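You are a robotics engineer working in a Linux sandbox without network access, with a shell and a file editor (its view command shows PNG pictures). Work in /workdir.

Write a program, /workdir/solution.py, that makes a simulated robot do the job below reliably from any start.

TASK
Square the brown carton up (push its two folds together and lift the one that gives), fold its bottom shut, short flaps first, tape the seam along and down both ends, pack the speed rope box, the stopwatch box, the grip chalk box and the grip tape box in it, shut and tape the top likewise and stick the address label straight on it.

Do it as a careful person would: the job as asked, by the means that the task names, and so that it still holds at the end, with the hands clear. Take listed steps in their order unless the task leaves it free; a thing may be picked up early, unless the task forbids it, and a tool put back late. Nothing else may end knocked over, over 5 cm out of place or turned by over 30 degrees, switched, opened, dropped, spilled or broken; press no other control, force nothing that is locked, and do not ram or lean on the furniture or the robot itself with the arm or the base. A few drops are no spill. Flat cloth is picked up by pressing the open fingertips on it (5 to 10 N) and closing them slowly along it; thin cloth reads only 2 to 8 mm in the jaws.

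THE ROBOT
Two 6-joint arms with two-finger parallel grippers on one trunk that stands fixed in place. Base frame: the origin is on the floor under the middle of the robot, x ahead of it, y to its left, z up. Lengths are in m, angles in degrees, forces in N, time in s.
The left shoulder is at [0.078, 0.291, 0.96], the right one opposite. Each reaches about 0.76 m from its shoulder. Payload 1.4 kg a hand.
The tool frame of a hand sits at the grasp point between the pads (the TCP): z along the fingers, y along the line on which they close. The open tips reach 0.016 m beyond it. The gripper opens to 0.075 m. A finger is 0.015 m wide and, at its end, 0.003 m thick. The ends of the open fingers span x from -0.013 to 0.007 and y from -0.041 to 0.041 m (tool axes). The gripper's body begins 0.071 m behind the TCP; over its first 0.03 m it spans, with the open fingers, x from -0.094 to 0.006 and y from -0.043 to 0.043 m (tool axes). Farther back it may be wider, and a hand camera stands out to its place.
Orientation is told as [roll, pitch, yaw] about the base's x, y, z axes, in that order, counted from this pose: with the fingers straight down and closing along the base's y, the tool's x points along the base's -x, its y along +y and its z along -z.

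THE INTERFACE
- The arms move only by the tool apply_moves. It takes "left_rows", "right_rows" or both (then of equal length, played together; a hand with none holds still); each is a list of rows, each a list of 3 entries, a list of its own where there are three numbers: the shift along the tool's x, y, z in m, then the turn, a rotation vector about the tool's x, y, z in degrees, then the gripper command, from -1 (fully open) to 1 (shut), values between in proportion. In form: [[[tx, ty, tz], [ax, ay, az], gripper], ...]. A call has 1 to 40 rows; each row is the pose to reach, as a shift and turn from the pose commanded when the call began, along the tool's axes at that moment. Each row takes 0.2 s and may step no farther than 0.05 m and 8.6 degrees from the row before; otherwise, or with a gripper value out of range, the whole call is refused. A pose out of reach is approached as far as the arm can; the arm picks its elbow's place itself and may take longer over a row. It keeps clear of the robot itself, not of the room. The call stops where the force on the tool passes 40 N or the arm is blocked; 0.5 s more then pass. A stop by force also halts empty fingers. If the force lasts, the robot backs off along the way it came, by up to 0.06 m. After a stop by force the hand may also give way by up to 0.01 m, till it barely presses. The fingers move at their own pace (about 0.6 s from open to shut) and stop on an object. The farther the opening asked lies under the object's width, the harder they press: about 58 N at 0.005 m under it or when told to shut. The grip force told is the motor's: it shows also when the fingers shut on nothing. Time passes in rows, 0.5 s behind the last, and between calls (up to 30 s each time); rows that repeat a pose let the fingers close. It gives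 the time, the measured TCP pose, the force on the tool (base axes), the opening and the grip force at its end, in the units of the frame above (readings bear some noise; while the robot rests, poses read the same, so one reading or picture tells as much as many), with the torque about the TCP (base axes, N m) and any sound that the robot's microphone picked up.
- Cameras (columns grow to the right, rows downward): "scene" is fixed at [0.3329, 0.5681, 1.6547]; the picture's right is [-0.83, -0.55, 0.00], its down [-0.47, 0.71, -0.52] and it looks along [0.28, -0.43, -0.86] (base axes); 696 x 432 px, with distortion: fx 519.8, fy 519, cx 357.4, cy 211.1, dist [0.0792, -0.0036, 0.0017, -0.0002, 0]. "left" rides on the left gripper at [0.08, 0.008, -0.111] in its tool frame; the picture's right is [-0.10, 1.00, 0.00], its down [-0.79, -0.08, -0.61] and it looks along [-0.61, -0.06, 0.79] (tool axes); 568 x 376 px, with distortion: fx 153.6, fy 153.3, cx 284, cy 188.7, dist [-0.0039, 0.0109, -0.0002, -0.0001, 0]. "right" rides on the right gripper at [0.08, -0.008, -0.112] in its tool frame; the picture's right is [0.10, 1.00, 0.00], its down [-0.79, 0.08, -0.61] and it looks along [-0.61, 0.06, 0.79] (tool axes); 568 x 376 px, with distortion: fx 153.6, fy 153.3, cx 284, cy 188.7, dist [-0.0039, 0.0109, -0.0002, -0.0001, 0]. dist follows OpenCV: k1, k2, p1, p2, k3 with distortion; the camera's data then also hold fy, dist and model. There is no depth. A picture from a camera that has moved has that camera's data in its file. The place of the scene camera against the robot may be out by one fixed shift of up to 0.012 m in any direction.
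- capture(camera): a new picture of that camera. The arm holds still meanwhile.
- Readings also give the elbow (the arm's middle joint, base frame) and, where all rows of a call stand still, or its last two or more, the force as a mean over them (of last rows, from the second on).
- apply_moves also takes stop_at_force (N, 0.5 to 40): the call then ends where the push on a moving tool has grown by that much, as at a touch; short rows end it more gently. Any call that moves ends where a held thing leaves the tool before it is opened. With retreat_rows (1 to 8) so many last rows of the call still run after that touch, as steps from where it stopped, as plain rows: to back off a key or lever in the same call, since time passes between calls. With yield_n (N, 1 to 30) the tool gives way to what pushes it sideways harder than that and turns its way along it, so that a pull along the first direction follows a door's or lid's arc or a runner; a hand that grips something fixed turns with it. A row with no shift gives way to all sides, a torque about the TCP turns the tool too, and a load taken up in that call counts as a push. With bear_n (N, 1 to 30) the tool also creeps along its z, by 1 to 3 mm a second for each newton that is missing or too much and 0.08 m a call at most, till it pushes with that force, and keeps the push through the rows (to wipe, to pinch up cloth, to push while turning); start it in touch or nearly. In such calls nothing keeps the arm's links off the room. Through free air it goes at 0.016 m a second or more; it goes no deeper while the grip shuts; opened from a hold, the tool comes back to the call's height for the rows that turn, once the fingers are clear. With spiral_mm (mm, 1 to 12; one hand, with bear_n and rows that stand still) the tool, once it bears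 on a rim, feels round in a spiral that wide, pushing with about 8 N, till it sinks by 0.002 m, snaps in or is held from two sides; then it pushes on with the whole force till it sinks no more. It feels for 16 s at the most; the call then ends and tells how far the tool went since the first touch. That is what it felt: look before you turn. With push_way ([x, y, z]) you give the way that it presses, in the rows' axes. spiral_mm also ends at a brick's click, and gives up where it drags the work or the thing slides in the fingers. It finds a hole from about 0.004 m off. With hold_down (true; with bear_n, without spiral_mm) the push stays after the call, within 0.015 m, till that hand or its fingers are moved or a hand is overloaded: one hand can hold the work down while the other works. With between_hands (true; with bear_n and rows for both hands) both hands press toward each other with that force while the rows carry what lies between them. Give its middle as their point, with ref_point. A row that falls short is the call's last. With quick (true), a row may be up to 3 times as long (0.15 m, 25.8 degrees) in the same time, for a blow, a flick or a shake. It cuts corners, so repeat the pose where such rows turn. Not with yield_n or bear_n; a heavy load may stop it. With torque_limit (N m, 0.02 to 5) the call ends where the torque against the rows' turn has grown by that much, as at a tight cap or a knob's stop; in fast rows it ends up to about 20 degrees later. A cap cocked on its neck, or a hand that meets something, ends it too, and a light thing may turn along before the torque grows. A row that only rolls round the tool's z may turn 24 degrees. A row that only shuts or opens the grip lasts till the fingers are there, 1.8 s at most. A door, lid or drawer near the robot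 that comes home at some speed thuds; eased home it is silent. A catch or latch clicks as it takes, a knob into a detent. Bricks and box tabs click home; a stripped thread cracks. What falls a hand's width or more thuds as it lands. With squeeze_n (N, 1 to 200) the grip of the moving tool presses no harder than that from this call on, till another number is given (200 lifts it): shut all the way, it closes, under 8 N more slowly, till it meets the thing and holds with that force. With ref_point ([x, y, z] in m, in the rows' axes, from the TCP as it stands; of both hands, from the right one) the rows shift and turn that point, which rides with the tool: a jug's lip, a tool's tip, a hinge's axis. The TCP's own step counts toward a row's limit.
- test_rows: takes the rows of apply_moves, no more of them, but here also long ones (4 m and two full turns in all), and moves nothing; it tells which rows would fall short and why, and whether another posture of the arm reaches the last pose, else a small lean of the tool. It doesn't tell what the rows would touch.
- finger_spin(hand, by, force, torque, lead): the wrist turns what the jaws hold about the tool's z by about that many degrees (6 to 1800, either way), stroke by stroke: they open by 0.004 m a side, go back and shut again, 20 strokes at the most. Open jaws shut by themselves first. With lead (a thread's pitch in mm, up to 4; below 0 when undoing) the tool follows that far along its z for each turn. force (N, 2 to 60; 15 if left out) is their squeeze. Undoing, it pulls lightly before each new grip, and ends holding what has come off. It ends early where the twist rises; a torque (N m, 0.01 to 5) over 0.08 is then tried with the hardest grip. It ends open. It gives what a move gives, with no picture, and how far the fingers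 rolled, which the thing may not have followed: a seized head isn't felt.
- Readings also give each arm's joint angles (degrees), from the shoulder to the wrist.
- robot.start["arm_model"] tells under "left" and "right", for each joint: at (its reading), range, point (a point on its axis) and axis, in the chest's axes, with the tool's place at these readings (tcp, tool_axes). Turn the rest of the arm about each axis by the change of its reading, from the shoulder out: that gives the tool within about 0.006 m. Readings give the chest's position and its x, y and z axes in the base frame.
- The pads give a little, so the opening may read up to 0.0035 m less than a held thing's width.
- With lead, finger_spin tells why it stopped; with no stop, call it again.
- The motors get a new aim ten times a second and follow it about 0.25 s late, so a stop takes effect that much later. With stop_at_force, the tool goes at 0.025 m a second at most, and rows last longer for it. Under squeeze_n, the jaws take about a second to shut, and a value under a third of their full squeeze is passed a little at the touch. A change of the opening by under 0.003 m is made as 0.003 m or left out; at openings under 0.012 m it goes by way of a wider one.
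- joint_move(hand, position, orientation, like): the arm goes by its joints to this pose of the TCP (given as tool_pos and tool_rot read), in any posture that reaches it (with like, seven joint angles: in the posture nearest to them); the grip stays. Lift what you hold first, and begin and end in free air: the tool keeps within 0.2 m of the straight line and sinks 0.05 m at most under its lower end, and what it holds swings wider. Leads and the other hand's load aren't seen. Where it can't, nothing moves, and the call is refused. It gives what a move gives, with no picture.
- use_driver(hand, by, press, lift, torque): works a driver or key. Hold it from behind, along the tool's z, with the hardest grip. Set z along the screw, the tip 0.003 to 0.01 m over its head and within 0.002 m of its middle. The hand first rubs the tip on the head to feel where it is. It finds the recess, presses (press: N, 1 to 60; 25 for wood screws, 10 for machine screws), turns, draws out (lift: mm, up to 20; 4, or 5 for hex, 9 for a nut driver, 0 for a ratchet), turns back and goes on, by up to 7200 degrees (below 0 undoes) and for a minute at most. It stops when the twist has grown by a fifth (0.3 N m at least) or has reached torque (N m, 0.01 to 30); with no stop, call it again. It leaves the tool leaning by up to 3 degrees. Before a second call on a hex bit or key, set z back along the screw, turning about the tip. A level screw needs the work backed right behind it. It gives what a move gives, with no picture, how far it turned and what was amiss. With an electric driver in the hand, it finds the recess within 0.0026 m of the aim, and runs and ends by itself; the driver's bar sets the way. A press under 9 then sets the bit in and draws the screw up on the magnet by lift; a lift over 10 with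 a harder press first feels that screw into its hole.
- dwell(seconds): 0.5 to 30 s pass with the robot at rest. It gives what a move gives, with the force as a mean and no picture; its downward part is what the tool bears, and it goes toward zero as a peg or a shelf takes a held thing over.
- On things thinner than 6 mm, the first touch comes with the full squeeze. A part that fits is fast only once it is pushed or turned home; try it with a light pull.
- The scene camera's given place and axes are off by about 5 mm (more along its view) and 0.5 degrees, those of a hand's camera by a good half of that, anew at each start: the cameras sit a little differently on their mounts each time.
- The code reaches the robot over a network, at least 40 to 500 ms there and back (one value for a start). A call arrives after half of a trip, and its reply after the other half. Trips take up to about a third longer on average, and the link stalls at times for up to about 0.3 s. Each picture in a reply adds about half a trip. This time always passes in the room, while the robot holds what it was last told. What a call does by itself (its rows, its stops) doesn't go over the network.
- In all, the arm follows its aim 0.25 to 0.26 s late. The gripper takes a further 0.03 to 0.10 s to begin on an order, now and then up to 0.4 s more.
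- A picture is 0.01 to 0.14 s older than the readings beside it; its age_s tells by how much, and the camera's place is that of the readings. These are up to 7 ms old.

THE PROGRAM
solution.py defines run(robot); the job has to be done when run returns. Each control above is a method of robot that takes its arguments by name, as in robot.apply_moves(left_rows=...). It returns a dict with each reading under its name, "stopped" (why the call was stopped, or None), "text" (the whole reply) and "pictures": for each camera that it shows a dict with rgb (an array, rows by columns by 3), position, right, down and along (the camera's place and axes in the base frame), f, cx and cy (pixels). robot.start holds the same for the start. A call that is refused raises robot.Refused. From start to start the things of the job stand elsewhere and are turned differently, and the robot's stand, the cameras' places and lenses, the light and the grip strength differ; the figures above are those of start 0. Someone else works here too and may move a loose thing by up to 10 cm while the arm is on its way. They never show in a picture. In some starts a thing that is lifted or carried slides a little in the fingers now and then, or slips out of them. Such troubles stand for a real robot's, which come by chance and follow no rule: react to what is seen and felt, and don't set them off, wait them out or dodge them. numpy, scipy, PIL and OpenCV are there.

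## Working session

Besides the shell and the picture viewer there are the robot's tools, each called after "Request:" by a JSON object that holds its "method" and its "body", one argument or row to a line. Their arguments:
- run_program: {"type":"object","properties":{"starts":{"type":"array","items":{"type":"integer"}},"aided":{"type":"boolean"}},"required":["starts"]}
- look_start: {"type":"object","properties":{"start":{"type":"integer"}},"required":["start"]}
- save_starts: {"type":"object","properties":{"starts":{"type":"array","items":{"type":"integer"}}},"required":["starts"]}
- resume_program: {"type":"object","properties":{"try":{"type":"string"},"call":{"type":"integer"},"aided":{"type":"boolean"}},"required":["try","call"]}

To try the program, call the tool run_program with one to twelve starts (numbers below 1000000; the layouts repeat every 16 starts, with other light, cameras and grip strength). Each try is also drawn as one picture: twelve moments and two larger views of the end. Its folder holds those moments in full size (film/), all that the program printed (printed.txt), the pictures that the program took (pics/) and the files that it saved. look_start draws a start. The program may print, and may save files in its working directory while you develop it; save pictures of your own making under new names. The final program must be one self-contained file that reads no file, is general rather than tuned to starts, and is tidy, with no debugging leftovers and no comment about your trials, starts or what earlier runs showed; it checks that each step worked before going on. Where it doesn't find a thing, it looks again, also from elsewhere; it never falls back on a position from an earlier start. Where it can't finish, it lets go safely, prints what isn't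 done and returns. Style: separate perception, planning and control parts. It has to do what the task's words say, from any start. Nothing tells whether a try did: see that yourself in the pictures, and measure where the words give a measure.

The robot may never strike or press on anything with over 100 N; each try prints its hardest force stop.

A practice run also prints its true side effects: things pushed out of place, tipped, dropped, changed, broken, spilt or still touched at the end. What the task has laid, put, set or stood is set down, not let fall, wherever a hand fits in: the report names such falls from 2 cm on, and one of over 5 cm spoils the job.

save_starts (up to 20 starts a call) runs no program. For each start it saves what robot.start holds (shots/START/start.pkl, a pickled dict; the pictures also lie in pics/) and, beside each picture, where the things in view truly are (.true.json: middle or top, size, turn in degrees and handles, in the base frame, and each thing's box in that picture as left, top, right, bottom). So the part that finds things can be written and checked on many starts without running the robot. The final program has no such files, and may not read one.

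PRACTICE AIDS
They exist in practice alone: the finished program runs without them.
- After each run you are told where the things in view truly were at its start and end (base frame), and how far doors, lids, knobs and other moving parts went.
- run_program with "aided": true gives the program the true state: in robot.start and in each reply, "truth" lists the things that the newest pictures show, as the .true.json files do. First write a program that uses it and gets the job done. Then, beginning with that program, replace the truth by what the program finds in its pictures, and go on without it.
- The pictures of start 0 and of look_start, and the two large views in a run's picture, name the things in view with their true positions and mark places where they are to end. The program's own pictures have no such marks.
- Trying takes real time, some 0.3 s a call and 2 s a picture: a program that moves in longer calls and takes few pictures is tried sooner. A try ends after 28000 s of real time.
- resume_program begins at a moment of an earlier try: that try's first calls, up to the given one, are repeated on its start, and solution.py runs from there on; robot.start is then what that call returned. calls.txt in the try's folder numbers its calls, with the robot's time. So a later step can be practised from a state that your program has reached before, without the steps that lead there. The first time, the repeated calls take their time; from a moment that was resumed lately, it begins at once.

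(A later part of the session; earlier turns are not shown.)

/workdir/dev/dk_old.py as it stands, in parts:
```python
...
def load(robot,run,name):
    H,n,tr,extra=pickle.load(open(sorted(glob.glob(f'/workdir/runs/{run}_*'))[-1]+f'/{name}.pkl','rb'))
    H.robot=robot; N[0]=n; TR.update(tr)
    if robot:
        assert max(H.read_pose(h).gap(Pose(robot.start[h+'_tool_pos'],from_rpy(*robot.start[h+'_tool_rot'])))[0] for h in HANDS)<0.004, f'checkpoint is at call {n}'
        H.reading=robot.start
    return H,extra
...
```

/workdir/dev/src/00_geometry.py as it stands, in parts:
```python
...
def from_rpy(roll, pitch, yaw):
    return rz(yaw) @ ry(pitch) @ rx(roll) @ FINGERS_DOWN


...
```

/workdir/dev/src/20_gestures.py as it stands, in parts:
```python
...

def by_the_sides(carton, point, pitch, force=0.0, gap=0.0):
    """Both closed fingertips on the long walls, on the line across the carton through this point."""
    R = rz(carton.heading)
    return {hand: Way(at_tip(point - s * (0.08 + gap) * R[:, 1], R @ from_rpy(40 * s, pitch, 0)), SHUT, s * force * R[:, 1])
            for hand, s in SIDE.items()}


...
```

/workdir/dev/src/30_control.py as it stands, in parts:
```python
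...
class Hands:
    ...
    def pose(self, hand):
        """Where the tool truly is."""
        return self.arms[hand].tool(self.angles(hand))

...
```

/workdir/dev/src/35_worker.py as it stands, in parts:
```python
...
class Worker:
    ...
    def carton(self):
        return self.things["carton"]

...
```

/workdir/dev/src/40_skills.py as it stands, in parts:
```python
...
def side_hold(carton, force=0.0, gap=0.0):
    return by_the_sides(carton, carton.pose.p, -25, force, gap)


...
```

```bash
cd /workdir/dev; cat dk.py mock.py sv.py t.py b5.py
```

```text
"""development kit: the solution's parts plus tracing, checkpoints and truth"""
import glob,pickle,os,sys,json,time,types
if 'sol' not in sys.modules:
    sol=types.ModuleType('sol'); sys.modules['sol']=sol
    for f in sorted(glob.glob('/workdir/dev/src/*.py')): exec(compile(open(f).read(),f,'exec'),sol.__dict__)
import sol
from sol import *
np.set_printoptions(precision=3,suppress=True,linewidth=200)
A=vec
def tile(ims,out,cols=2,scale=1):
    ims=[cv2.resize(np.ascontiguousarray(i[...,::-1]),None,fx=scale,fy=scale,interpolation=cv2.INTER_CUBIC if scale>=1 else cv2.INTER_AREA) for i in ims]
    H=max(i.shape[0] for i in ims); W=max(i.shape[1] for i in ims); rows=-(-len(ims)//cols)
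    o=np.zeros((rows*H,cols*W,3),np.uint8)
    for k,i in enumerate(ims): o[k//cols*H:k//cols*H+i.shape[0],k%cols*W:k%cols*W+i.shape[1]]=i
    cv2.imwrite(out,o)

def crop(v,point,r,gamma=0.8):
    c=v.project(np.asarray(point)); im=cv2.getRectSubPix(v.rgb,(2*r,2*r),(float(c[0]),float(c[1])))
    im=(255*(im/255.)**gamma).astype(np.uint8)
    return im[::-1,::-1] if v.name in HANDS else im
def things(T):
    """models from a truth dict of the start"""
    o={n:Box(n,Pose(T[n]['centre'],rz(T[n]['yaw']))) for n in Box.KINDS if n in T}
    if 'red tape gun' in T: t=T['red tape gun']; o['gun']=Gun(Pose(t['centre'],rz(t['yaw'])))
    if 'address label' in T: t=T['address label']; L=Pose(t['centre'],rz(t['yaw']+90)); o['label']=Label(L); o['feeder']=Feeder(L@Pose((0.044,0,-0.0385)))
    if 'carton leaflet' in T: t=T['carton leaflet']; o['placard']=Placard(Pose((*t['centre'][:2],0.72),rz(t['yaw']+90))@Pose((-0.094,0,0)))
    c=T['C']; F=Pose(c['centre'],rz(c['yaw'])); a=3.4
    o['carton']=Carton(F@Pose((0.076*cosd(a),0,0.076*sind(a)),rx(90)),a)
    return o
def draw(v,blocks,im=None,s=3,col=(255,255,0)):
    if im is None: im=cv2.resize(v.rgb,None,fx=s,fy=s,interpolation=cv2.INTER_CUBIC)
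    BB=Blocks(blocks)
    for b in blocks:
        for a,e in b.lines():
            P=a+np.linspace(0,1,max(2,int(np.linalg.norm(e-a)/0.006)))[:,None]*(e-a); d=P-v.pose.p; n=np.linalg.norm(d,axis=1)
            for u in v.project(P)[BB.hits(v.pose.p,d/n[:,None]).min(0)>n-0.001]: cv2.circle(im,(int(round((u[0]+0.5)*s-0.5)),int(round((u[1]+0.5)*s-0.5))),1,col,-1)
    return im
def cut(v,im,points,s=3,pad=12,size=None):
    u=v.project(points); u=u[u[:,0]>-5e3]; h,w=v.rgb.shape[:2]
    x0,y0=np.clip(u.min(0)-pad,0,(w-9,h-9)).astype(int); x1,y1=np.clip(u.max(0)+pad,(x0+8,y0+8),(w,h)).astype(int); im=im[y0*s:y1*s,x0*s:x1*s]
    if size: f=size/max(im.shape[:2]); im=cv2.resize(im,None,fx=f,fy=f,interpolation=cv2.INTER_AREA)
    return im[::-1,::-1] if v.name in HANDS else im
def plot(sets,xr,yr,size=600,step=0.5):
    im=np.full((size,size,3),255,np.uint8); f=lambda x,y:(((x-xr[0])/(xr[1]-xr[0])*size),((yr[1]-y)/(yr[1]-yr[0])*size))
    for x in np.arange(np.ceil(xr[0]/step)*step,xr[1],step): u=int(f(x,0)[0]); cv2.line(im,(u,0),(u,size),(215,215,215)); cv2.putText(im,f'{x:.1f}',(u,size-3),0,0.35,(0,0,0))
    for y in np.arange(np.ceil(yr[0]/step)*step,yr[1],step): u=int(f(0,y)[1]); cv2.line(im,(0,u),(size,u),(215,215,215)); cv2.putText(im,f'{y:.1f}',(0,u),0,0.35,(0,0,0))
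    for x,y,c in sets:
        u,w=f(np.asarray(x),np.asarray(y)); ok=(u>=0)&(u<size)&(w>=0)&(w<size); im[w[ok].astype(int),u[ok].astype(int)]=c
    return im

"""dry run of the job on a kinematic stand-in for each layout: catches crashes, unreachable poses and near misses"""
import sys,io,contextlib,traceback; sys.path.insert(0,'/workdir/dev')
from dk import *
class Robot:
    class Refused(Exception): pass
    start=pickle.load(open('/workdir/shots/9/start.pkl','rb'))
def caller():
    f=sys._getframe(2)
    while f and not f.f_code.co_filename.endswith('40_skills.py'): f=f.f_back
    return f'{f.f_code.co_name}:{f.f_lineno}' if f else '?'
class MH(Hands):
    def angles(s,h): return s.aim.get(h,HOME)
    def opening(s,h): return max(s.jaws[h],s.width[h])
    def grip(s,h,squeeze):
        f=sys._getframe(1).f_locals; s.jaws[h]=0; s.width[h]=f.get('width',0.0003 if squeeze==15 else 0.003); return s.width[h]
    def play(s,tracks,rest=1,**o):
        w=s.w; who=caller(); s.calls+=1; s.rows+=len(list(tracks.values())[0])+rest
        ob={n:Blocks(t.hull()) for n,t in w.things.items() if t and n not in('mat','carton','address label')}; tb=w.planner.table()
        for row in zip(*tracks.values()):
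            for h,(q,j,wr) in zip(tracks,row):
                s.aim[h],s.jaws[h],s.push[h]=q,j,wr
                if j>0: s.width[h]=0
            L=w.limbs(); B={h:L[h].balls() for h in HANDS}
            s.note(who,'apart',apart(*B.values())*1e3,0)
            for h in tracks:
                s.note(who,'margin '+h[0],s.arms[h].margin(s.aim[h]),1)
                s.note(who,'table '+h[0],clearance(B[h][-31:],tb)*1e3,5)
                for n,b in ob.items(): s.note(who,n.replace(' box','')+' '+h[0],clearance(B[h] if h not in w.cargo else B[h][-45:],b)*1e3,-3 if any(x in who for x in('ferry','put_in','take_','put_gun','drag_box','shove','part_')) else 3)
    def note(s,who,what,v,lim):
        if v<lim: s.bad[who,what]=min(v,s.bad.get((who,what),99))
class MW(Worker):
    def __init__(s,k):
        super().__init__(Robot); V,arms,T,W,G=pickle.load(open(f'/workdir/dev/cal/sw{k}.pkl','rb')); o=things(T)
        H=s.hands; H.__class__=MH; H.arms.update(arms); H.w=s; H.width=dict.fromkeys(HANDS,0); H.bad={}; H.calls=H.rows=0; s.pics=0
        for n in Box.KINDS: W[n]=o[n].but(pose=G@o[n].pose)
        s.things.update(W); s.first_seen=dict(W); s.log=[]
        for v in V: s.lens[v.name]=copy.copy(v); s.lens[v.name].clear_to=np.where(v.hidden,0,9).astype(np.float32)
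        for h in HANDS: H.aim[h]=PARK
    def picture(s,h):
        s.pics+=1; v=copy.copy(s.lens[h]); v.pose=s.hands.pose(h)@s.hands.arms[h].mount; return v
    def identify(s,name,guesses,*a): return guesses[0]
    def check_cargo(s,h,views): return s.cargo[h].grasp
    def sees_tape(s): s.look('carton'); return True
    def recover(s): raise RuntimeError('recover')
_station=Planner.station; _routes=Planner.routes; _holds=Planner.box_holds; LOG=[]
def station(s,name,wish,needs,*a,**k):
    r=_station(s,name,wish,needs,*a,**k); m=s.merit(name,r,needs)
    if name=='carton' or m<0.7 or V: LOG.append(f"{caller().split(':')[0][:5]}/{getattr(needs,'__name__','crea')[:4]} {name.split()[-2] if name!='carton' else ''}({r.pose.p[0]:.2f},{r.pose.p[1]:.2f},{r.pose.yaw:.0f}) {m:.1f}")
    return r
def routes(s,l,g):
    p,sl=_routes(s,l,g)
    if sl<-0.008: LOG.append(f'[slack {caller()} {sl*1e3:.0f}]')
    return p,sl
Planner.station=station; Planner.routes=routes
V='-v' in sys.argv
if __name__=='__main__':
  for k in eval(sys.argv[1]):
    w=MW(k); t=time.time(); LOG.clear()
    try:
        for what,step in STEPS[1:]: step(w)
        w.finish(); r='ok'
    except BaseException as e:
        c=e.__context__ or e; tb=traceback.extract_tb(c.__traceback__); r='FAIL '+repr(c)+' '+' < '.join(f'{x.name}:{x.lineno}' for x in tb[::-1][:7])
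    print(f'== {k} {r} calls {w.hands.calls} rows {w.hands.rows} pics {w.pics} {time.time()-t:.0f}s'); print('  ',' '.join(LOG))
    print('  ','; '.join(f'{a} {b} {v:.0f}' for (a,b),v in w.hands.bad.items()),flush=True)
import sys; sys.path.insert(0,'/workdir/dev')
from dk import *
def raw(k):
    V,arms,T=pickle.load(open(f'/workdir/runs/{"078" if k<8 else "079"}_start{k}/survey.pkl','rb')); V=V[:24]
    for h in HANDS: m=arms[h].mount; arms[h]=Arm(h); arms[h].mount=arms[h].nominal_mount=m
    for v in V: v.angles=v.joints-Arm.FLEX*arms[v.name].weight(v.joints)
    for i,v in enumerate(V):
        v.cache={}; o=V[i^1]; own=arm_balls(arms[v.name],v.joints,0.075); oth=arm_balls(arms[o.name],o.joints,0.075)
        v.mark_robot(np.vstack([own[-11:],oth]))
    for h in HANDS:
        n=np.median(np.vstack([v.table_tints() for v in V if v.name==h]),0)
        for v in V:
            if v.name==h: v.balance(n)
    return V,arms,T
def calibrated(k,redo=False):
    f=f'/tmp/sv{k}.pkl'
    if redo or not os.path.exists(f):
        V,arms,T=raw(k); t=time.time(); n=calibrate_arms(arms,V)
        pickle.dump((V,arms,T),open(f,'wb'))
    return pickle.load(open(f,'rb'))
def err(a,b,per=360): return f"{(a.pose.p[0]-b.pose.p[0])*1e3:3.0f},{(a.pose.p[1]-b.pose.p[1])*1e3:3.0f},{wrap(a.pose.yaw-b.pose.yaw,per):4.1f}"

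def gauge(W,o):
    """rigid map from the truth's frame into the program's, from things found (list) and true (list)"""
    a=np.array([t.pose.p[:2] for t in o]); b=np.array([t.pose.p[:2] for t in W]); w=np.ones(len(a))
    for _ in range(12):
        ma,mb=w@a/w.sum(),w@b/w.sum(); A_,B_=a-ma,b-mb; yaw=atand(w@(A_[:,0]*B_[:,1]-A_[:,1]*B_[:,0]),w@(A_*B_).sum(1))
        G=Pose((*(mb-rz(yaw)[:2,:2]@ma),0),rz(yaw)); w=1/(1+(np.linalg.norm(G.at(np.c_[a,0*a[:,0]])[:,:2]-b,axis=1)/0.003)**2)
    return G
#!/usr/bin/env python3
"""tile pictures of the newest (or given) run: t.py [-r run] [-s scale] [-c cols] [-x l,t,r,b] filter..."""
import sys,glob,argparse; sys.path.insert(0,'/workdir/dev')
from kit import *
a=argparse.ArgumentParser(); a.add_argument('-r'); a.add_argument('-s',type=float,default=1); a.add_argument('-c',type=int,default=2); a.add_argument('-x'); a.add_argument('-n',type=int,default=1); a.add_argument('-N',type=int,default=9999); a.add_argument('-o',default='a'); a.add_argument('f',nargs='*'); a=a.parse_args()
run=sorted(glob.glob('/workdir/runs/'+(a.r+'_*' if a.r else '*')))[-1]
fs=[f for f in sorted(glob.glob(run+'/pics/*.png')) if (not a.f or any(x in os.path.basename(f) for x in a.f)) and a.n<=int(os.path.basename(f).split('_')[0])<=a.N]
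print(run,len(fs)); tile(fs,f'/workdir/v/{a.o}.png',a.c,a.s,list(map(int,a.x.split(','))) if a.x else None,flip=True)
from sv import *
for k in eval(sys.argv[1]):
    V,arms,T=raw(k); o=things(T); t0=time.time(); s=f'{k:2}'; W=take_stock(arms,V); o['tape gun']=o['gun']; o['label feeder']=o['feeder']
    N_=[n for n in ['carton','tape gun',*Box.KINDS] if W.get(n)]; G=gauge([W[n] for n in N_],[o[n] for n in N_]); o={n:t.but(pose=G@t.pose) for n,t in o.items()}
    for n,f in W.items(): s+=' |'+(' none' if f is None else err(f,o[n],180 if "box" in n else 360) if n in o else f'{n[0]} {f.pose.yaw-G.yaw:4.1f}')
    print(s,round(time.time()-t0),flush=True)
    for v in V: v.cache={}
    pickle.dump((V,arms,T,W,G),open(f'/workdir/dev/cal/sw{k}.pkl','wb'))
```

```bash
cd /workdir/dev; export OMP_NUM_THREADS=1 OPENBLAS_NUM_THREADS=1
python - <<'E'
import re
p='src/40_skills.py'; s=open(p).read()
s=s.replace("return by_the_sides(carton, carton.pose.p, -25, force, gap)","return by_the_sides(carton, carton.pose.p, -45, force, gap, 34)")
open(p,'w').write(s)
p='src/20_gestures.py'; s=open(p).read()
s=s.replace("def by_the_sides(carton, point, pitch, force=0.0, gap=0.0):","def by_the_sides(carton, point, pitch, force=0.0, gap=0.0, roll=40):").replace("from_rpy(40 * s, pitch, 0)","from_rpy(roll * s, pitch, 0)")
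open(p,'w').write(s)
E
(python mock.py 'range(8)' > /tmp/m1.txt 2>&1 &  python mock.py 'range(8,16)' > /tmp/m2.txt 2>&1; wait); cat /tmp/m1.txt /tmp/m2.txt
```

```text
== 0 ok calls 400 rows 3824 pics 93 13s
   bring/squa (0.50,-0.09,-88) 1.0 stand/crea (0.46,-0.06,-90) 1.0 bring/need (0.50,-0.07,-33) 1.0 bring/tumb (0.47,-0.07,-0) 1.0 tumbl/tumb (0.47,-0.07,-0) 1.0 tumbl/tumb (0.47,-0.07,-42) 1.0 bring/pack (0.47,-0.18,-0) 1.0 bring/need (0.53,-0.10,-33) 0.8 [slack turn_long_flap:247 -10] bring/labe (0.53,-0.08,-0) 0.9
   put_gun:338 tape gun r -18; ferry:526 speed rope l -22; put_in:561 apart -69; put_in:562 apart -60; put_in:564 apart -50; shove_rope:588 speed rope r -10; shove_rope:589 speed rope r -9; ferry:526 grip chalk l -22; ferry:526 grip tape l -21; part_boxes:598 grip tape r -12; part_boxes:599 grip tape r -12; ferry:526 stopwatch l -17; take_label:633 label feeder r -4; lay_label:647 apart -6
== 1 ok calls 408 rows 3854 pics 93 17s
   bring/squa (0.44,-0.24,-85) 1.0 stand/crea (0.46,-0.07,-90) 1.0 bring/need (0.46,-0.07,-33) 1.0 bring/tumb (0.45,-0.07,-0) 1.0 tumbl/tumb (0.45,-0.07,-0) 1.0 tumbl/tumb (0.46,-0.07,-42) 1.0 bring/pack (0.42,-0.26,-0) 1.0 [slack ferry:526 -27] [slack ferry:525 -34] bring/need (0.53,-0.10,-33) 0.7 [slack turn_long_flap:247 -11] bring/labe (0.53,-0.10,-0) 0.8
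   put_gun:338 tape gun r -18; ferry:526 speed rope l -21; put_in:561 apart -70; put_in:562 apart -69; put_in:564 apart -68; shove_rope:588 speed rope r -10; shove_rope:589 speed rope r -9; ferry:526 grip chalk l -21; ferry:526 grip tape r -22; part_boxes:598 grip tape r -12; part_boxes:599 grip tape r -12; ferry:526 stopwatch r -17; take_label:633 label feeder r -4; lay_label:647 apart -6
== 2 ok calls 399 rows 3811 pics 91 16s
   bring/squa (0.43,-0.12,-70) 1.0 stand/crea (0.46,-0.06,-90) 1.0 bring/need (0.49,-0.07,-33) 1.0 bring/tumb (0.45,-0.07,-0) 1.0 tumbl/tumb (0.45,-0.07,-0) 1.0 tumbl/tumb (0.46,-0.07,-42) 1.0 bring/pack (0.42,-0.22,-0) 1.0 [slack put_in:564 -8] bring/need (0.53,-0.07,-33) 0.7 bring/labe (0.52,-0.08,-10) 0.9
   put_gun:338 tape gun r -18; ferry:526 speed rope l -21; put_in:561 apart -69; put_in:562 apart -68; put_in:564 apart -68; shove_rope:588 speed rope r -10; shove_rope:589 speed rope r -9; ferry:526 grip chalk l -21; ferry:525 apart -40; ferry:526 apart -34; ferry:526 grip tape r -22; part_boxes:598 grip tape r -12; part_boxes:599 grip tape r -12; ferry:526 stopwatch l -17; take_label:633 label feeder r -4; lay_label:647 apart -6
== 3 ok calls 396 rows 3740 pics 89 14s
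   stand/crea (0.46,-0.06,-90) 1.0 bring/need (0.49,-0.07,-33) 1.0 bring/tumb (0.45,-0.07,-0) 1.0 tumbl/tumb (0.45,-0.07,-0) 1.0 tumbl/tumb (0.46,-0.07,-42) 1.0 bring/pack (0.43,-0.17,-0) 1.0 bring/need (0.53,-0.10,-33) 0.8 bring/labe (0.53,-0.10,-0) 0.9
   put_gun:338 tape gun r -18; ferry:526 speed rope l -21; put_in:561 apart -69; put_in:562 apart -67; put_in:564 apart -68; shove_rope:588 speed rope r -10; shove_rope:589 speed rope r -9; ferry:526 apart -49; ferry:526 grip chalk r -19; ferry:525 apart -49; ferry:526 grip chalk l -21; ferry:526 grip tape l -22; part_boxes:598 grip tape r -12; part_boxes:599 grip tape r -12; ferry:526 stopwatch l -17; take_label:633 label feeder r -4; lay_label:647 apart -6
== 4 ok calls 395 rows 3754 pics 91 16s
   bring/squa (0.51,-0.23,-92) 1.0 stand/crea (0.46,-0.06,-90) 1.0 bring/need (0.50,-0.07,-33) 1.0 bring/tumb (0.49,-0.01,-0) 0.8 tumbl/tumb (0.49,-0.01,-0) 0.8 tumbl/tumb (0.48,-0.07,-42) 1.0 bring/pack (0.49,-0.22,-0) 1.0 bring/need (0.53,-0.10,-33) 0.8 [slack turn_long_flap:247 -11] bring/labe (0.53,-0.10,-0) 0.9
   put_gun:338 tape gun r -18; ferry:526 speed rope l -21; put_in:561 apart -69; put_in:562 apart -63; put_in:564 apart -59; shove_rope:588 speed rope r -10; shove_rope:589 speed rope r -9; ferry:526 grip chalk l -22; ferry:526 grip tape l -22; part_boxes:598 grip tape r -12; part_boxes:599 grip tape r -12; ferry:526 stopwatch l -17; take_label:633 label feeder r -4; lay_label:647 apart -6
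== 5 ok calls 396 rows 3718 pics 91 20s
   bring/squa (0.42,-0.14,-96) 1.0 stand/crea (0.46,-0.06,-90) 1.0 bring/need (0.44,-0.07,-33) 1.0 bring/tumb (0.45,-0.07,-0) 1.0 tumbl/tumb (0.45,-0.07,-0) 1.0 tumbl/tumb (0.46,-0.07,-42) 1.0 bring/pack (0.42,-0.17,-0) 1.0 bring/need (0.50,-0.07,-33) 0.0 [slack turn_long_flap:247 -9] bring/labe (0.49,-0.10,-20) 0.8
   put_gun:338 tape gun r -18; ferry:526 speed rope l -21; shove_rope:588 speed rope r -10; shove_rope:589 speed rope r -9; ferry:526 grip chalk l -21; put_in:561 apart -77; put_in:562 apart -77; put_in:564 apart -53; ferry:526 grip tape l -21; part_boxes:598 grip tape r -12; part_boxes:599 grip tape r -12; ferry:526 stopwatch l -17; turn_long_flap:247 margin l 0; take_label:633 label feeder r -4; lay_label:647 apart -6
== 6 ok calls 390 rows 3664 pics 91 21s
   bring/squa (0.42,-0.05,-86) 0.8 stand/crea (0.46,-0.06,-90) 1.0 bring/need (0.44,-0.07,-33) 1.0 bring/tumb (0.45,-0.07,-0) 1.0 tumbl/tumb (0.45,-0.07,-0) 1.0 tumbl/tumb (0.46,-0.07,-42) 1.0 bring/pack (0.42,-0.19,-0) 1.0 bring/need (0.49,-0.10,-33) -0.2 bring/labe (0.47,-0.17,-0) 0.8
   put_gun:338 tape gun r -18; ferry:526 speed rope l -21; put_in:561 apart -69; put_in:562 apart -67; put_in:564 apart -68; shove_rope:588 speed rope r -10; shove_rope:589 speed rope r -9; ferry:526 grip chalk l -21; ferry:526 grip tape l -21; part_boxes:598 grip tape r -12; part_boxes:599 grip tape r -12; ferry:526 stopwatch l -17; turn_long_flap:247 margin l -2; play:384 margin r 1; take_label:633 label feeder r -4; lay_label:647 apart -6
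== 7 ok calls 388 rows 3726 pics 87 18s
   stand/crea (0.46,-0.06,-90) 1.0 bring/need (0.49,-0.07,-33) 0.8 bring/tumb (0.45,-0.07,-0) 1.0 tumbl/tumb (0.45,-0.07,-0) 1.0 tumbl/tumb (0.46,-0.07,-42) 1.0 bring/pack (0.42,-0.19,-0) 1.0 bring/need (0.53,-0.10,-33) 0.6 [slack turn_long_flap:247 -11] bring/labe (0.53,-0.10,-0) 0.6
   put_gun:338 tape gun r -18; ferry:526 speed rope l -21; shove_rope:588 speed rope r -10; shove_rope:588 apart -4; shove_rope:589 speed rope r -9; ferry:526 grip chalk l -21; put_in:561 apart -69; put_in:562 apart -60; put_in:564 apart -50; ferry:526 grip tape l -21; part_boxes:598 grip tape r -12; part_boxes:599 grip tape r -12; ferry:526 stopwatch l -16; take_label:633 label feeder r -4; lay_label:647 apart -6
== 8 ok calls 408 rows 3843 pics 95 27s
   bring/squa (0.40,0.02,-78) 1.0 stand/crea (0.44,-0.06,-90) 1.0 bring/need (0.43,-0.10,-33) 0.8 [slack put_gun:338 -18] [slack put_gun:338 -18] bring/tumb (0.42,-0.04,-0) 1.0 tumbl/tumb (0.42,-0.04,-0) 1.0 tumbl/tumb (0.43,-0.04,-42) 1.0 bring/pack (0.39,-0.14,8) 1.0 bring/need (0.55,0.01,-28) -0.2 [slack turn_long_flap:247 -36] bring/labe (0.55,0.01,-20) 0.7
   put_gun:338 tape gun r -18; tow:69 apart -8; ferry:526 speed rope l -21; put_in:561 apart -69; put_in:562 apart -63; put_in:564 apart -60; shove_rope:588 speed rope r -10; shove_rope:589 speed rope r -9; ferry:526 grip chalk l -21; ferry:526 grip tape l -21; part_boxes:598 grip tape r -12; part_boxes:599 grip tape r -12; ferry:526 stopwatch l -17; turn_long_flap:255 margin l -0; take_label:633 label feeder r -4; lay_label:641 apart -8; lay_label:647 apart -6
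== 9 ok calls 390 rows 3741 pics 87 20s
   stand/crea (0.46,-0.06,-90) 1.0 bring/need (0.49,-0.07,-33) 0.8 bring/tumb (0.42,-0.07,-0) 1.0 tumbl/tumb (0.42,-0.07,-0) 1.0 tumbl/tumb (0.43,-0.07,-42) 1.0 bring/pack (0.40,-0.17,-0) 1.0 bring/need (0.52,-0.07,-33) 0.4 [slack turn_long_flap:247 -10] bring/labe (0.53,-0.10,-0) 0.7
   put_gun:338 tape gun r -18; ferry:526 speed rope l -21; shove_rope:588 speed rope r -10; shove_rope:589 speed rope r -9; ferry:526 grip chalk l -21; put_in:561 apart -69; put_in:562 apart -60; put_in:564 apart -50; ferry:526 grip tape l -21; part_boxes:598 grip tape r -12; part_boxes:599 grip tape r -12; ferry:526 stopwatch l -17; take_label:633 label feeder r -4; lay_label:647 apart -6
== 10 ok calls 397 rows 3727 pics 91 15s
   bring/squa (0.43,-0.18,-91) 1.0 stand/crea (0.46,-0.06,-90) 1.0 bring/need (0.49,-0.07,-33) 1.0 bring/tumb (0.45,-0.07,-0) 1.0 tumbl/tumb (0.45,-0.07,-0) 1.0 tumbl/tumb (0.46,-0.07,-42) 1.0 bring/pack (0.43,-0.21,-0) 1.0 [slack ferry:526 -9] [slack ferry:526 -9] bring/need (0.53,-0.07,-33) 0.8 [slack turn_long_flap:247 -12]
   put_gun:338 tape gun r -18; ferry:526 speed rope l -21; put_in:561 apart -78; put_in:562 apart -78; put_in:564 apart -68; shove_rope:588 speed rope r -10; shove_rope:589 speed rope r -9; ferry:526 grip chalk l -21; ferry:526 apart -55; ferry:526 grip tape r -18; ferry:525 apart -24; ferry:526 grip tape l -21; part_boxes:598 grip tape r -12; part_boxes:599 grip tape r -12; ferry:526 stopwatch l -17; take_label:633 label feeder r -4; lay_label:641 apart -27; lay_label:642 apart -5; lay_label:647 apart -6
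== 11 ok calls 412 rows 3914 pics 95 15s
   bring/squa (0.43,-0.11,-90) 1.0 stand/crea (0.46,-0.06,-90) 1.0 bring/need (0.49,-0.07,-33) 1.0 bring/tumb (0.45,-0.07,-0) 1.0 tumbl/tumb (0.45,-0.07,-0) 1.0 tumbl/tumb (0.46,-0.07,-42) 1.0 bring/pack (0.42,-0.18,-0) 1.0 bring/need (0.53,-0.10,-33) 0.8 [slack turn_long_flap:247 -11] bring/labe (0.53,-0.10,-0) 0.8
   put_gun:338 tape gun r -18; ferry:526 speed rope l -21; shove_rope:588 speed rope r -10; shove_rope:589 speed rope r -9; ferry:526 grip chalk l -21; put_in:561 apart -69; put_in:562 apart -60; put_in:564 apart -51; ferry:526 grip tape r -22; ferry:525 apart -59; ferry:526 apart -58; ferry:526 grip tape l -22; part_boxes:598 grip tape r -12; part_boxes:599 grip tape r -12; ferry:526 stopwatch l -17; take_label:633 label feeder r -4; take_label:633 margin r -0; lay_label:641 margin r 1; lay_label:647 apart -6
While trying to bring the grip tape box within reach: the grip tape box is out of reach
== 12 FAIL Failed('the grip tape box is out of reach') drag_box:496 < ferry:511 < act:550 < until:47 calls 221 rows 2024 pics 50 8s
   stand/crea (0.46,-0.10,-90) 1.0 bring/need (0.49,-0.08,-33) 0.9 bring/tumb (0.45,-0.07,-0) 1.0 tumbl/tumb (0.45,-0.07,-0) 1.0 tumbl/tumb (0.46,-0.07,-42) 1.0 bring/pack (0.42,-0.26,-0) 1.0
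   put_gun:338 tape gun r -18; ferry:526 speed rope l -21; put_in:561 apart -78; put_in:562 apart -78; put_in:564 apart -69; shove_rope:588 speed rope r -10; shove_rope:589 speed rope r -9; ferry:526 grip chalk l -21
== 13 ok calls 390 rows 3708 pics 87 19s
   stand/crea (0.46,-0.06,-90) 1.0 bring/need (0.49,-0.07,-33) 0.8 bring/tumb (0.43,-0.07,-0) 1.0 tumbl/tumb (0.43,-0.07,-0) 1.0 tumbl/tumb (0.45,-0.07,-42) 1.0 bring/pack (0.42,-0.13,8) 1.0 bring/need (0.53,-0.02,-33) 0.5 bring/labe (0.55,-0.05,-0) 0.7
   put_gun:338 tape gun r -18; ferry:526 speed rope l -21; put_in:561 apart -69; put_in:562 apart -66; put_in:564 apart -63; shove_rope:588 speed rope r -10; shove_rope:589 speed rope r -9; ferry:526 grip chalk l -21; ferry:526 grip tape l -21; part_boxes:598 grip tape r -12; part_boxes:599 grip tape r -12; ferry:526 stopwatch l -17; play:384 apart -7; take_label:633 label feeder r -4; lay_label:647 apart -6
== 14 ok calls 419 rows 3947 pics 99 17s
   bring/squa (0.49,-0.21,-99) 0.9 stand/crea (0.46,-0.06,-90) 1.0 bring/need (0.50,-0.07,-33) 1.0 bring/tumb (0.48,-0.07,-0) 1.0 tumbl/tumb (0.48,-0.07,-0) 1.0 tumbl/tumb (0.47,-0.07,-42) 1.0 bring/pack (0.48,-0.23,-0) 1.0 bring/need (0.53,-0.10,-33) 0.8 [slack turn_long_flap:247 -11] bring/labe (0.53,-0.10,-0) 0.9
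   put_gun:338 tape gun r -18; ferry:526 speed rope l -21; put_in:561 apart -69; put_in:562 apart -68; put_in:564 apart -67; shove_rope:588 speed rope r -10; shove_rope:589 speed rope r -9; ferry:526 grip chalk l -22; ferry:526 grip tape l -21; part_boxes:598 grip tape r -12; part_boxes:599 grip tape r -12; ferry:526 stopwatch l -17; take_label:633 label feeder r -4; lay_label:647 apart -6
== 15 ok calls 396 rows 3717 pics 91 17s
   bring/squa (0.44,-0.18,-81) 1.0 stand/crea (0.46,-0.06,-90) 1.0 bring/need (0.49,-0.07,-33) 1.0 bring/tumb (0.45,-0.07,-0) 1.0 tumbl/tumb (0.45,-0.07,-0) 1.0 tumbl/tumb (0.46,-0.07,-42) 1.0 bring/pack (0.43,-0.23,-0) 1.0 bring/need (0.53,-0.07,-33) 0.8 [slack turn_long_flap:247 -11] bring/labe (0.53,-0.08,-0) 0.9
   put_gun:338 tape gun r -18; ferry:526 speed rope l -21; put_in:561 apart -77; put_in:562 apart -77; put_in:564 apart -69; shove_rope:588 speed rope r -10; shove_rope:589 speed rope r -9; ferry:526 grip chalk l -21; ferry:526 grip tape l -22; part_boxes:598 grip tape r -12; part_boxes:599 grip tape r -12; ferry:526 stopwatch l -17; take_label:633 label feeder r -4; lay_label:647 apart -6
```

```bash
cd /workdir/dev; cat dk_old.py | head -90; python - <<'E'
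from dk import *
V,arms,T,W,G=pickle.load(open('cal/sw9.pkl','rb'))
for k,v in T.items(): print(k, str(v)[:330])
E
```

```text
"""development kit: the solution's parts plus tracing, checkpoints and truth"""
import glob,pickle,os,sys,json,time,types
if 'sol' not in sys.modules:
    sol=types.ModuleType('sol'); sys.modules['sol']=sol
    for f in sorted(glob.glob('/workdir/dev/src/*.py')): exec(compile(open(f).read(),f,'exec'),sol.__dict__)
import sol
from sol import *
np.set_printoptions(precision=4,suppress=True,linewidth=200)
A=vec
TR={}; N=[0]
def note(o):
    for t in o.get('truth',[]): TR[t['name'].replace('brown carton','C')]=dict(t,n=N[0])
_call=Hands.call
def call(s,control,**k):
    o=_call(s,control,**k); N[0]+=1; note(o)
    extra=[l for l in o["text"].split("\n") if l and not l.startswith(('left_','right_','chest','clock','taken','stops so far')) and 'joints allow' not in l]
    if extra or o.get('stopped'): print('   !!',N[0],control,o.get('stopped'),extra)
    r,s.robot=s.robot,None; rd=s.reading; s.reading={k:v for k,v in rd.items() if k not in('pictures','truth')}
    with open('states.pkl','ab') as f: pickle.dump((N[0],pickle.dumps((s,TR,KEEP))),f)
    s.robot,s.reading=r,rd
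    return o
KEEP={}
def resume(robot,run,n):
    f=open(sorted(glob.glob(f'/workdir/runs/{run}_*'))[-1]+'/states.pkl','rb')
    while True:
        k,b=pickle.load(f)
        if k==n: break
    H,tr,keep=pickle.loads(b); H.__dict__.setdefault('trim',{h:np.zeros(6) for h in HANDS}); H.robot=robot; N[0]=n; TR.update(tr); KEEP.update(keep)
    if type(robot).__name__=='Mock': robot.begin(H)
    elif robot:
        assert max(H.read_pose(h).gap(Pose(robot.start[h+'_tool_pos'],from_rpy(*robot.start[h+'_tool_rot'])))[0] for h in HANDS)<0.004, 'wrong call'
        H.reading=robot.start
    return H
Hands.call=call
def show(H,*hs,tag=''):
    for h in hs or HANDS:
        p,t=H.pose(h),H.target(h)
        print(f"#{N[0]} t={H.reading['clock']} {tag} {h[0]} {np.round(p.p,3)} err {np.round((p.p-t.p)*1e3,1)} dq {np.round(H.joints(h)-H.aim[h],1)} F {np.round(H.exerted(h),1)} ft {np.round(H.reading[h+'_ft_force'])} w {H.opening(h)}")
def carton(tag=''):
    c=TR.get('C',{})
    print(f'   [{tag}]',c.get('centre'),c.get('size'),c.get('yaw'),c.get('tilt'),'' if c.get('n')==N[0] else '(old)',' '.join(f"{''.join(w[0] for w in k.split()[1:])}={t['now']:.{1 if k.endswith('wall') else 0}f}{'' if t['n']==N[0] else '?'}" for k,t in sorted(TR.items()) if 'now' in t))
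def save(name,H,**extra):
    r=H.robot; H.robot=None
    pickle.dump((H,N[0],TR,extra),open(name+'.pkl','wb')); H.robot=r
    print('CHECKPOINT',name,'call',N[0])
def load(robot,run,name):
    H,n,tr,extra=pickle.load(open(sorted(glob.glob(f'/workdir/runs/{run}_*'))[-1]+f'/{name}.pkl','rb'))
    H.robot=robot; N[0]=n; TR.update(tr)
    if robot:
        assert max(H.read_pose(h).gap(Pose(robot.start[h+'_tool_pos'],from_rpy(*robot.start[h+'_tool_rot'])))[0] for h in HANDS)<0.004, f'checkpoint is at call {n}'
        H.reading=robot.start
    return H,extra
def fresh(robot,start):
    H=Hands(robot); note(robot.start)
    if type(robot).__name__=='Mock':
        for c in ('scene','left','right'):
            d=json.load(open(f'/workdir/shots/{start}/pics/000_{c}.true.json')); note({'truth':d if isinstance(d,list) else d['things']})
    for h,(o,m) in pickle.load(open(f'/workdir/dev/cal/{start}.pkl','rb')).items(): H.arms[h].offsets=o; H.arms[h].mount=m
    return H
def ortho(view,x0,x1,y0,y1,z,res=0.001):
    Yy,Xx=np.meshgrid(np.arange(y1,y0,-res),np.arange(x1,x0,-res))
    uv=view.project(np.stack([Xx,Yy,np.full_like(Xx,z)],-1)).astype(np.float32)
    return cv2.remap(view.rgb,uv[...,0],uv[...,1],cv2.INTER_CUBIC)
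def tile(ims,out,cols=2,scale=1):
    ims=[cv2.resize(np.ascontiguousarray(i[...,::-1]),None,fx=scale,fy=scale,interpolation=cv2.INTER_CUBIC if scale>=1 else cv2.INTER_AREA) for i in ims]
    H=max(i.shape[0] for i in ims); W=max(i.shape[1] for i in ims); rows=-(-len(ims)//cols)
    o=np.zeros((rows*H,cols*W,3),np.uint8)
    for k,i in enumerate(ims): o[k//cols*H:k//cols*H+i.shape[0],k%cols*W:k%cols*W+i.shape[1]]=i
    cv2.imwrite(out,o)

def tip(p,R): return Pose(np.asarray(p)-0.016*R[:,2],R)
def short():
    c=TR['C']; return f"{c['centre']} y{c['yaw']} t{c['tilt']} wall={max((t['n'],t['now'] if 'back' not in k else 180-t['now']) for k,t in TR.items() if k.endswith('wall'))[1]:.1f}"
def gun(H,tag=''):
    g=TR['red tape gun']; print('  gun',tag,g['centre'],g['yaw'],g['tilt'],g.get('handles'),'' if g['n']==N[0] else 'old')
def eye(H,h,point,direction,dist,spin=None):
    """tool pose whose camera looks along direction at point"""
    arm=H.arms[h]; d=unit(direction); best=None
    for a in np.arange(0,360,10):
      for off in (0,-15,-30):
        C=Pose(np.asarray(point)-d*dist,axes(d,A(0.3,0.5,0.8))@rz(a)@rx(off))
        P=C@arm.mount.inverse(); m=min(arm.margin(P),25)+off*0.1
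        if spin is not None: m+=10*P.R[:,2]@spin
        if P.at(TIP)[2]<0.74: continue
        if best is None or m>best[0]: best=(m,P)
    return best[1]
def others():
    for k,t in TR.items():
        if not any(w in k for w in ('C','box','gun','label','ball','rod','clip','leaflet')) or 'tape' in k and 'box' not in k and 'gun' not in k: print('   ',k,{a:b for a,b in t.items() if a not in('name','box')})
ROLLER=A(0.141,-0.05,0)
C {'name': 'brown carton', 'centre': [0.385, 0.005, 0.724], 'size': [0.2, 0.096, 0.004], 'yaw': -90.0, 'tilt': 0, 'foot_top_z': [0.722, 0.725], 'n': 37}
speed rope box {'name': 'speed rope box', 'centre': [0.447, 0.346, 0.738], 'size': [0.15, 0.048, 0.036], 'yaw': 101.0, 'tilt': 0, 'foot_top_z': [0.72, 0.756], 'n': 37}
C inside {'name': 'brown carton inside', 'top': [0.343, 0.005, 0.8], 'size': [0.188, 0.138], 'yaw': -90.0, 'n': 37}
stopwatch box {'name': 'stopwatch box', 'centre': [0.315, 0.2, 0.734], 'size': [0.085, 0.056, 0.028], 'yaw': 3.0, 'tilt': 0, 'foot_top_z': [0.72, 0.748], 'n': 37}
grip chalk box {'name': 'grip chalk box', 'centre': [0.476, 0.181, 0.738], 'size': [0.07, 0.052, 0.036], 'yaw': 15.0, 'tilt': 0, 'foot_top_z': [0.72, 0.756], 'n': 37}
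grip tape box {'name': 'grip tape box', 'centre': [0.598, 0.126, 0.737], 'size': [0.09, 0.046, 0.034], 'yaw': -85.0, 'tilt': 0, 'foot_top_z': [0.72, 0.754], 'n': 37}
address label {'name': 'address label', 'centre': [0.586, -0.26, 0.795], 'size': [0.06, 0.085, 0.0], 'yaw': -90.0, 'tilt': 0, 'foot_top_z': [0.794, 0.796], 'n': 37}
red tape gun {'name': 'red tape gun', 'centre': [0.414, -0.426, 0.749], 'size': [0.307, 0.125, 0.058], 'yaw': 10.0, 'tilt': 0, 'foot_top_z': [0.72, 0.778], 'handles': [[0.325, -0.459, 0.749]], 'n': 37}
C left bottom flap {'name': 'brown carton left bottom flap', 'centre': [0.303, 0.03, 0.73], 'handles': [[0.273, 0.006, 0.731]], 'moves': 'turns', 'axis': [0.0, -1.0, 0.03], 'pivot': [0.341, 0.03, 0.73], 'now': 0.0, 'shut_open': [90.0, 0.0], 'n': 33}
C left wall {'name': 'brown carton left wall', 'centre': [0.385, 0.03, 0.73], 'moves': 'turns', 'axis': [-1.0, 0.0, 0.0], 'pivot': [0.385, -0.045, 0.731], 'now': 2.0, 'shut_open': [90.0, 0.0], 'n': 33}
C front bottom flap {'name': 'brown carton front bottom flap', 'centre': [0.299, 0.005, 0.724], 'handles': [[0.269, 0.037, 0.724]], 'moves': 'turns', 'axis': [0.0, 1.0, 0.0], 'pivot': [0.337, 0.005, 0.724], 'now': 0.0, 'shut_open': [90.0, 0.0], 'n': 33}
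C left top flap {'name': 'brown carton left top flap', 'centre': [0.467, 0.03, 0.73], 'handles': [[0.497, 0.03, 0.73]], 'moves': 'turns', 'axis': [0.0, 1.0, -0.03], 'pivot': [0.429, 0.03, 0.73], 'now': 0.0, 'shut_open': [90.0, 0.0], 'n': 33}
C front top flap {'name': 'brown carton front top flap', 'centre': [0.471, 0.005, 0.724], 'handles': [[0.501, 0.005, 0.724]], 'moves': 'turns', 'axis': [0.0, -1.0, 0.0], 'pivot': [0.433, 0.005, 0.724], 'now': 0.0, 'shut_open': [90.0, 0.0], 'n': 33}
C right bottom flap {'name': 'brown carton right bottom flap', 'centre': [0.303, -0.17, 0.726], 'handles': [[0.273, -0.146, 0.726]], 'moves': 'turns', 'axis': [0.0, 1.0, -0.03], 'pivot': [0.341, -0.17, 0.726], 'now': -0.0, 'shut_open': [90.0, 0.0], 'n': 29}
game ball {'name': 'game ball', 'centre': [0.305, -0.715, 0.733], 'size': [0.02, 0.02, 0.02], 'yaw': 90.0, 'tilt': 0, 'foot_top_z': [0.723, 0.743], 'n': 37}
C right wall {'name': 'brown carton right wall', 'centre': [0.385, -0.17, 0.726], 'moves': 'turns', 'axis': [-1.0, 0.0, 0.0], 'pivot': [0.385, -0.095, 0.725], 'now': 2.0, 'shut_open': [90.0, 0.0], 'n': 37}
C back wall {'name': 'brown carton back wall', 'centre': [0.385, -0.145, 0.733], 'moves': 'turns', 'axis': [-1.0, 0.0, 0.0], 'pivot': [0.385, -0.245, 0.731], 'now': 178.0, 'shut_open': [90.0, 0.0], 'n': 37}
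C back bottom flap {'name': 'brown carton back bottom flap', 'centre': [0.299, -0.145, 0.733], 'handles': [[0.269, -0.177, 0.733]], 'moves': 'turns', 'axis': [0.0, -1.0, 0.0], 'pivot': [0.337, -0.145, 0.733], 'now': 0.0, 'shut_open': [90.0, 0.0], 'n': 37}
C back top flap {'name': 'brown carton back top flap', 'centre': [0.471, -0.145, 0.733], 'handles': [[0.501, -0.145, 0.733]], 'moves': 'turns', 'axis': [0.0, 1.0, 0.0], 'pivot': [0.433, -0.145, 0.733], 'now': 0.0, 'shut_open': [90.0, 0.0], 'n': 37}
label feeder {'name': 'label feeder', 'centre': [0.626, -0.26, 0.757], 'size': [0.12, 0.118, 0.075], 'yaw': -90.0, 'tilt': 0, 'foot_top_z': [0.72, 0.795], 'n': 37}
carton leaflet {'name': 'carton leaflet', 'centre': [0.754, 0.06, 0.853], 'size': [0.42, 0.193, 0.265], 'yaw': -90.0, 'tilt': 0, 'foot_top_z': [0.72, 0.985], 'n': 23}
C right top flap {'name': 'brown carton right top flap', 'centre': [0.468, -0.17, 0.726], 'handles': [[0.497, -0.17, 0.726]], 'moves': 'turns', 'axis': [0.0, -1.0, 0.03], 'pivot': [0.429, -0.17, 0.726], 'now': -0.0, 'shut_open': [90.0, 0.0], 'n': 37}
rod grip {'name': 'rod grip', 'centre': [0.395, -0.742, 0.73], 'size': [0.02, 0.02, 0.056], 'yaw': -32.0, 'tilt': 90, 'foot_top_z': [0.72, 0.74], 'n': 37}
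bearing clip {'name': 'bearing clip', 'centre': [0.305, -0.841, 0.729], 'size': [0.019, 0.026, 0.018], 'yaw': -90.0, 'tilt': 0, 'foot_top_z': [0.72, 0.738], 'n': 27}
striker rod {'name': 'striker rod', 'centre': [0.49, -0.792, 0.763], 'size': [0.063, 0.013, 0.272], 'yaw': 90.0, 'tilt': 90, 'foot_top_z': [0.732, 0.795], 'n': 26}
```

```bash
cd /workdir; cat solution.py; ls runs | tail -5; ls runs/077_start9; head -20 runs/077_start9/calls.txt; du -sh runs; df -h /workdir | tail -1
```

```text
import sys; sys.path.insert(0,'/workdir/dev')
from dk import *
def run(robot):
    H=Hands(robot); note(robot.start); raw=[]
    for posture in SURVEY:
        H.follow(speed=0.2, spin=40, rest=4, curved=True, **{h:[H.arms[h].tool(vec(*posture))] for h in HANDS})
        raw+=[H.look(h) for h in HANDS]
    H.follow(speed=0.2, spin=40, rest=4, curved=True, **{h:[H.arms[h].tool(vec(-15,10,85,65,90,0))] for h in HANDS})
    raw+=[H.look(h) for h in ('left','right','scene')]
    pickle.dump((raw,H.arms,TR),open('survey.pkl','wb'))
079_start13
079_start14
079_start15
079_start8
079_start9
calls.txt
film
film.png
pics
printed.txt
solution.py
states.pkl
1 2.8 s apply_moves
2 3.0 s capture
3 3.3 s capture
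4 8.0 s apply_moves
5 10.3 s apply_moves
6 10.5 s capture
7 12.3 s apply_moves
8 12.5 s capture
9 14.8 s apply_moves
10 14.9 s capture
11 17.2 s apply_moves
12 17.4 s capture
13 19.4 s apply_moves
14 21.2 s apply_moves
15 23.5 s apply_moves
16 23.7 s capture
17 25.3 s apply_moves
18 25.6 s capture
19 27.6 s apply_moves
20 27.8 s capture
1.4G	runs
/dev/vda        252G  4.7G   77G   6% /
```

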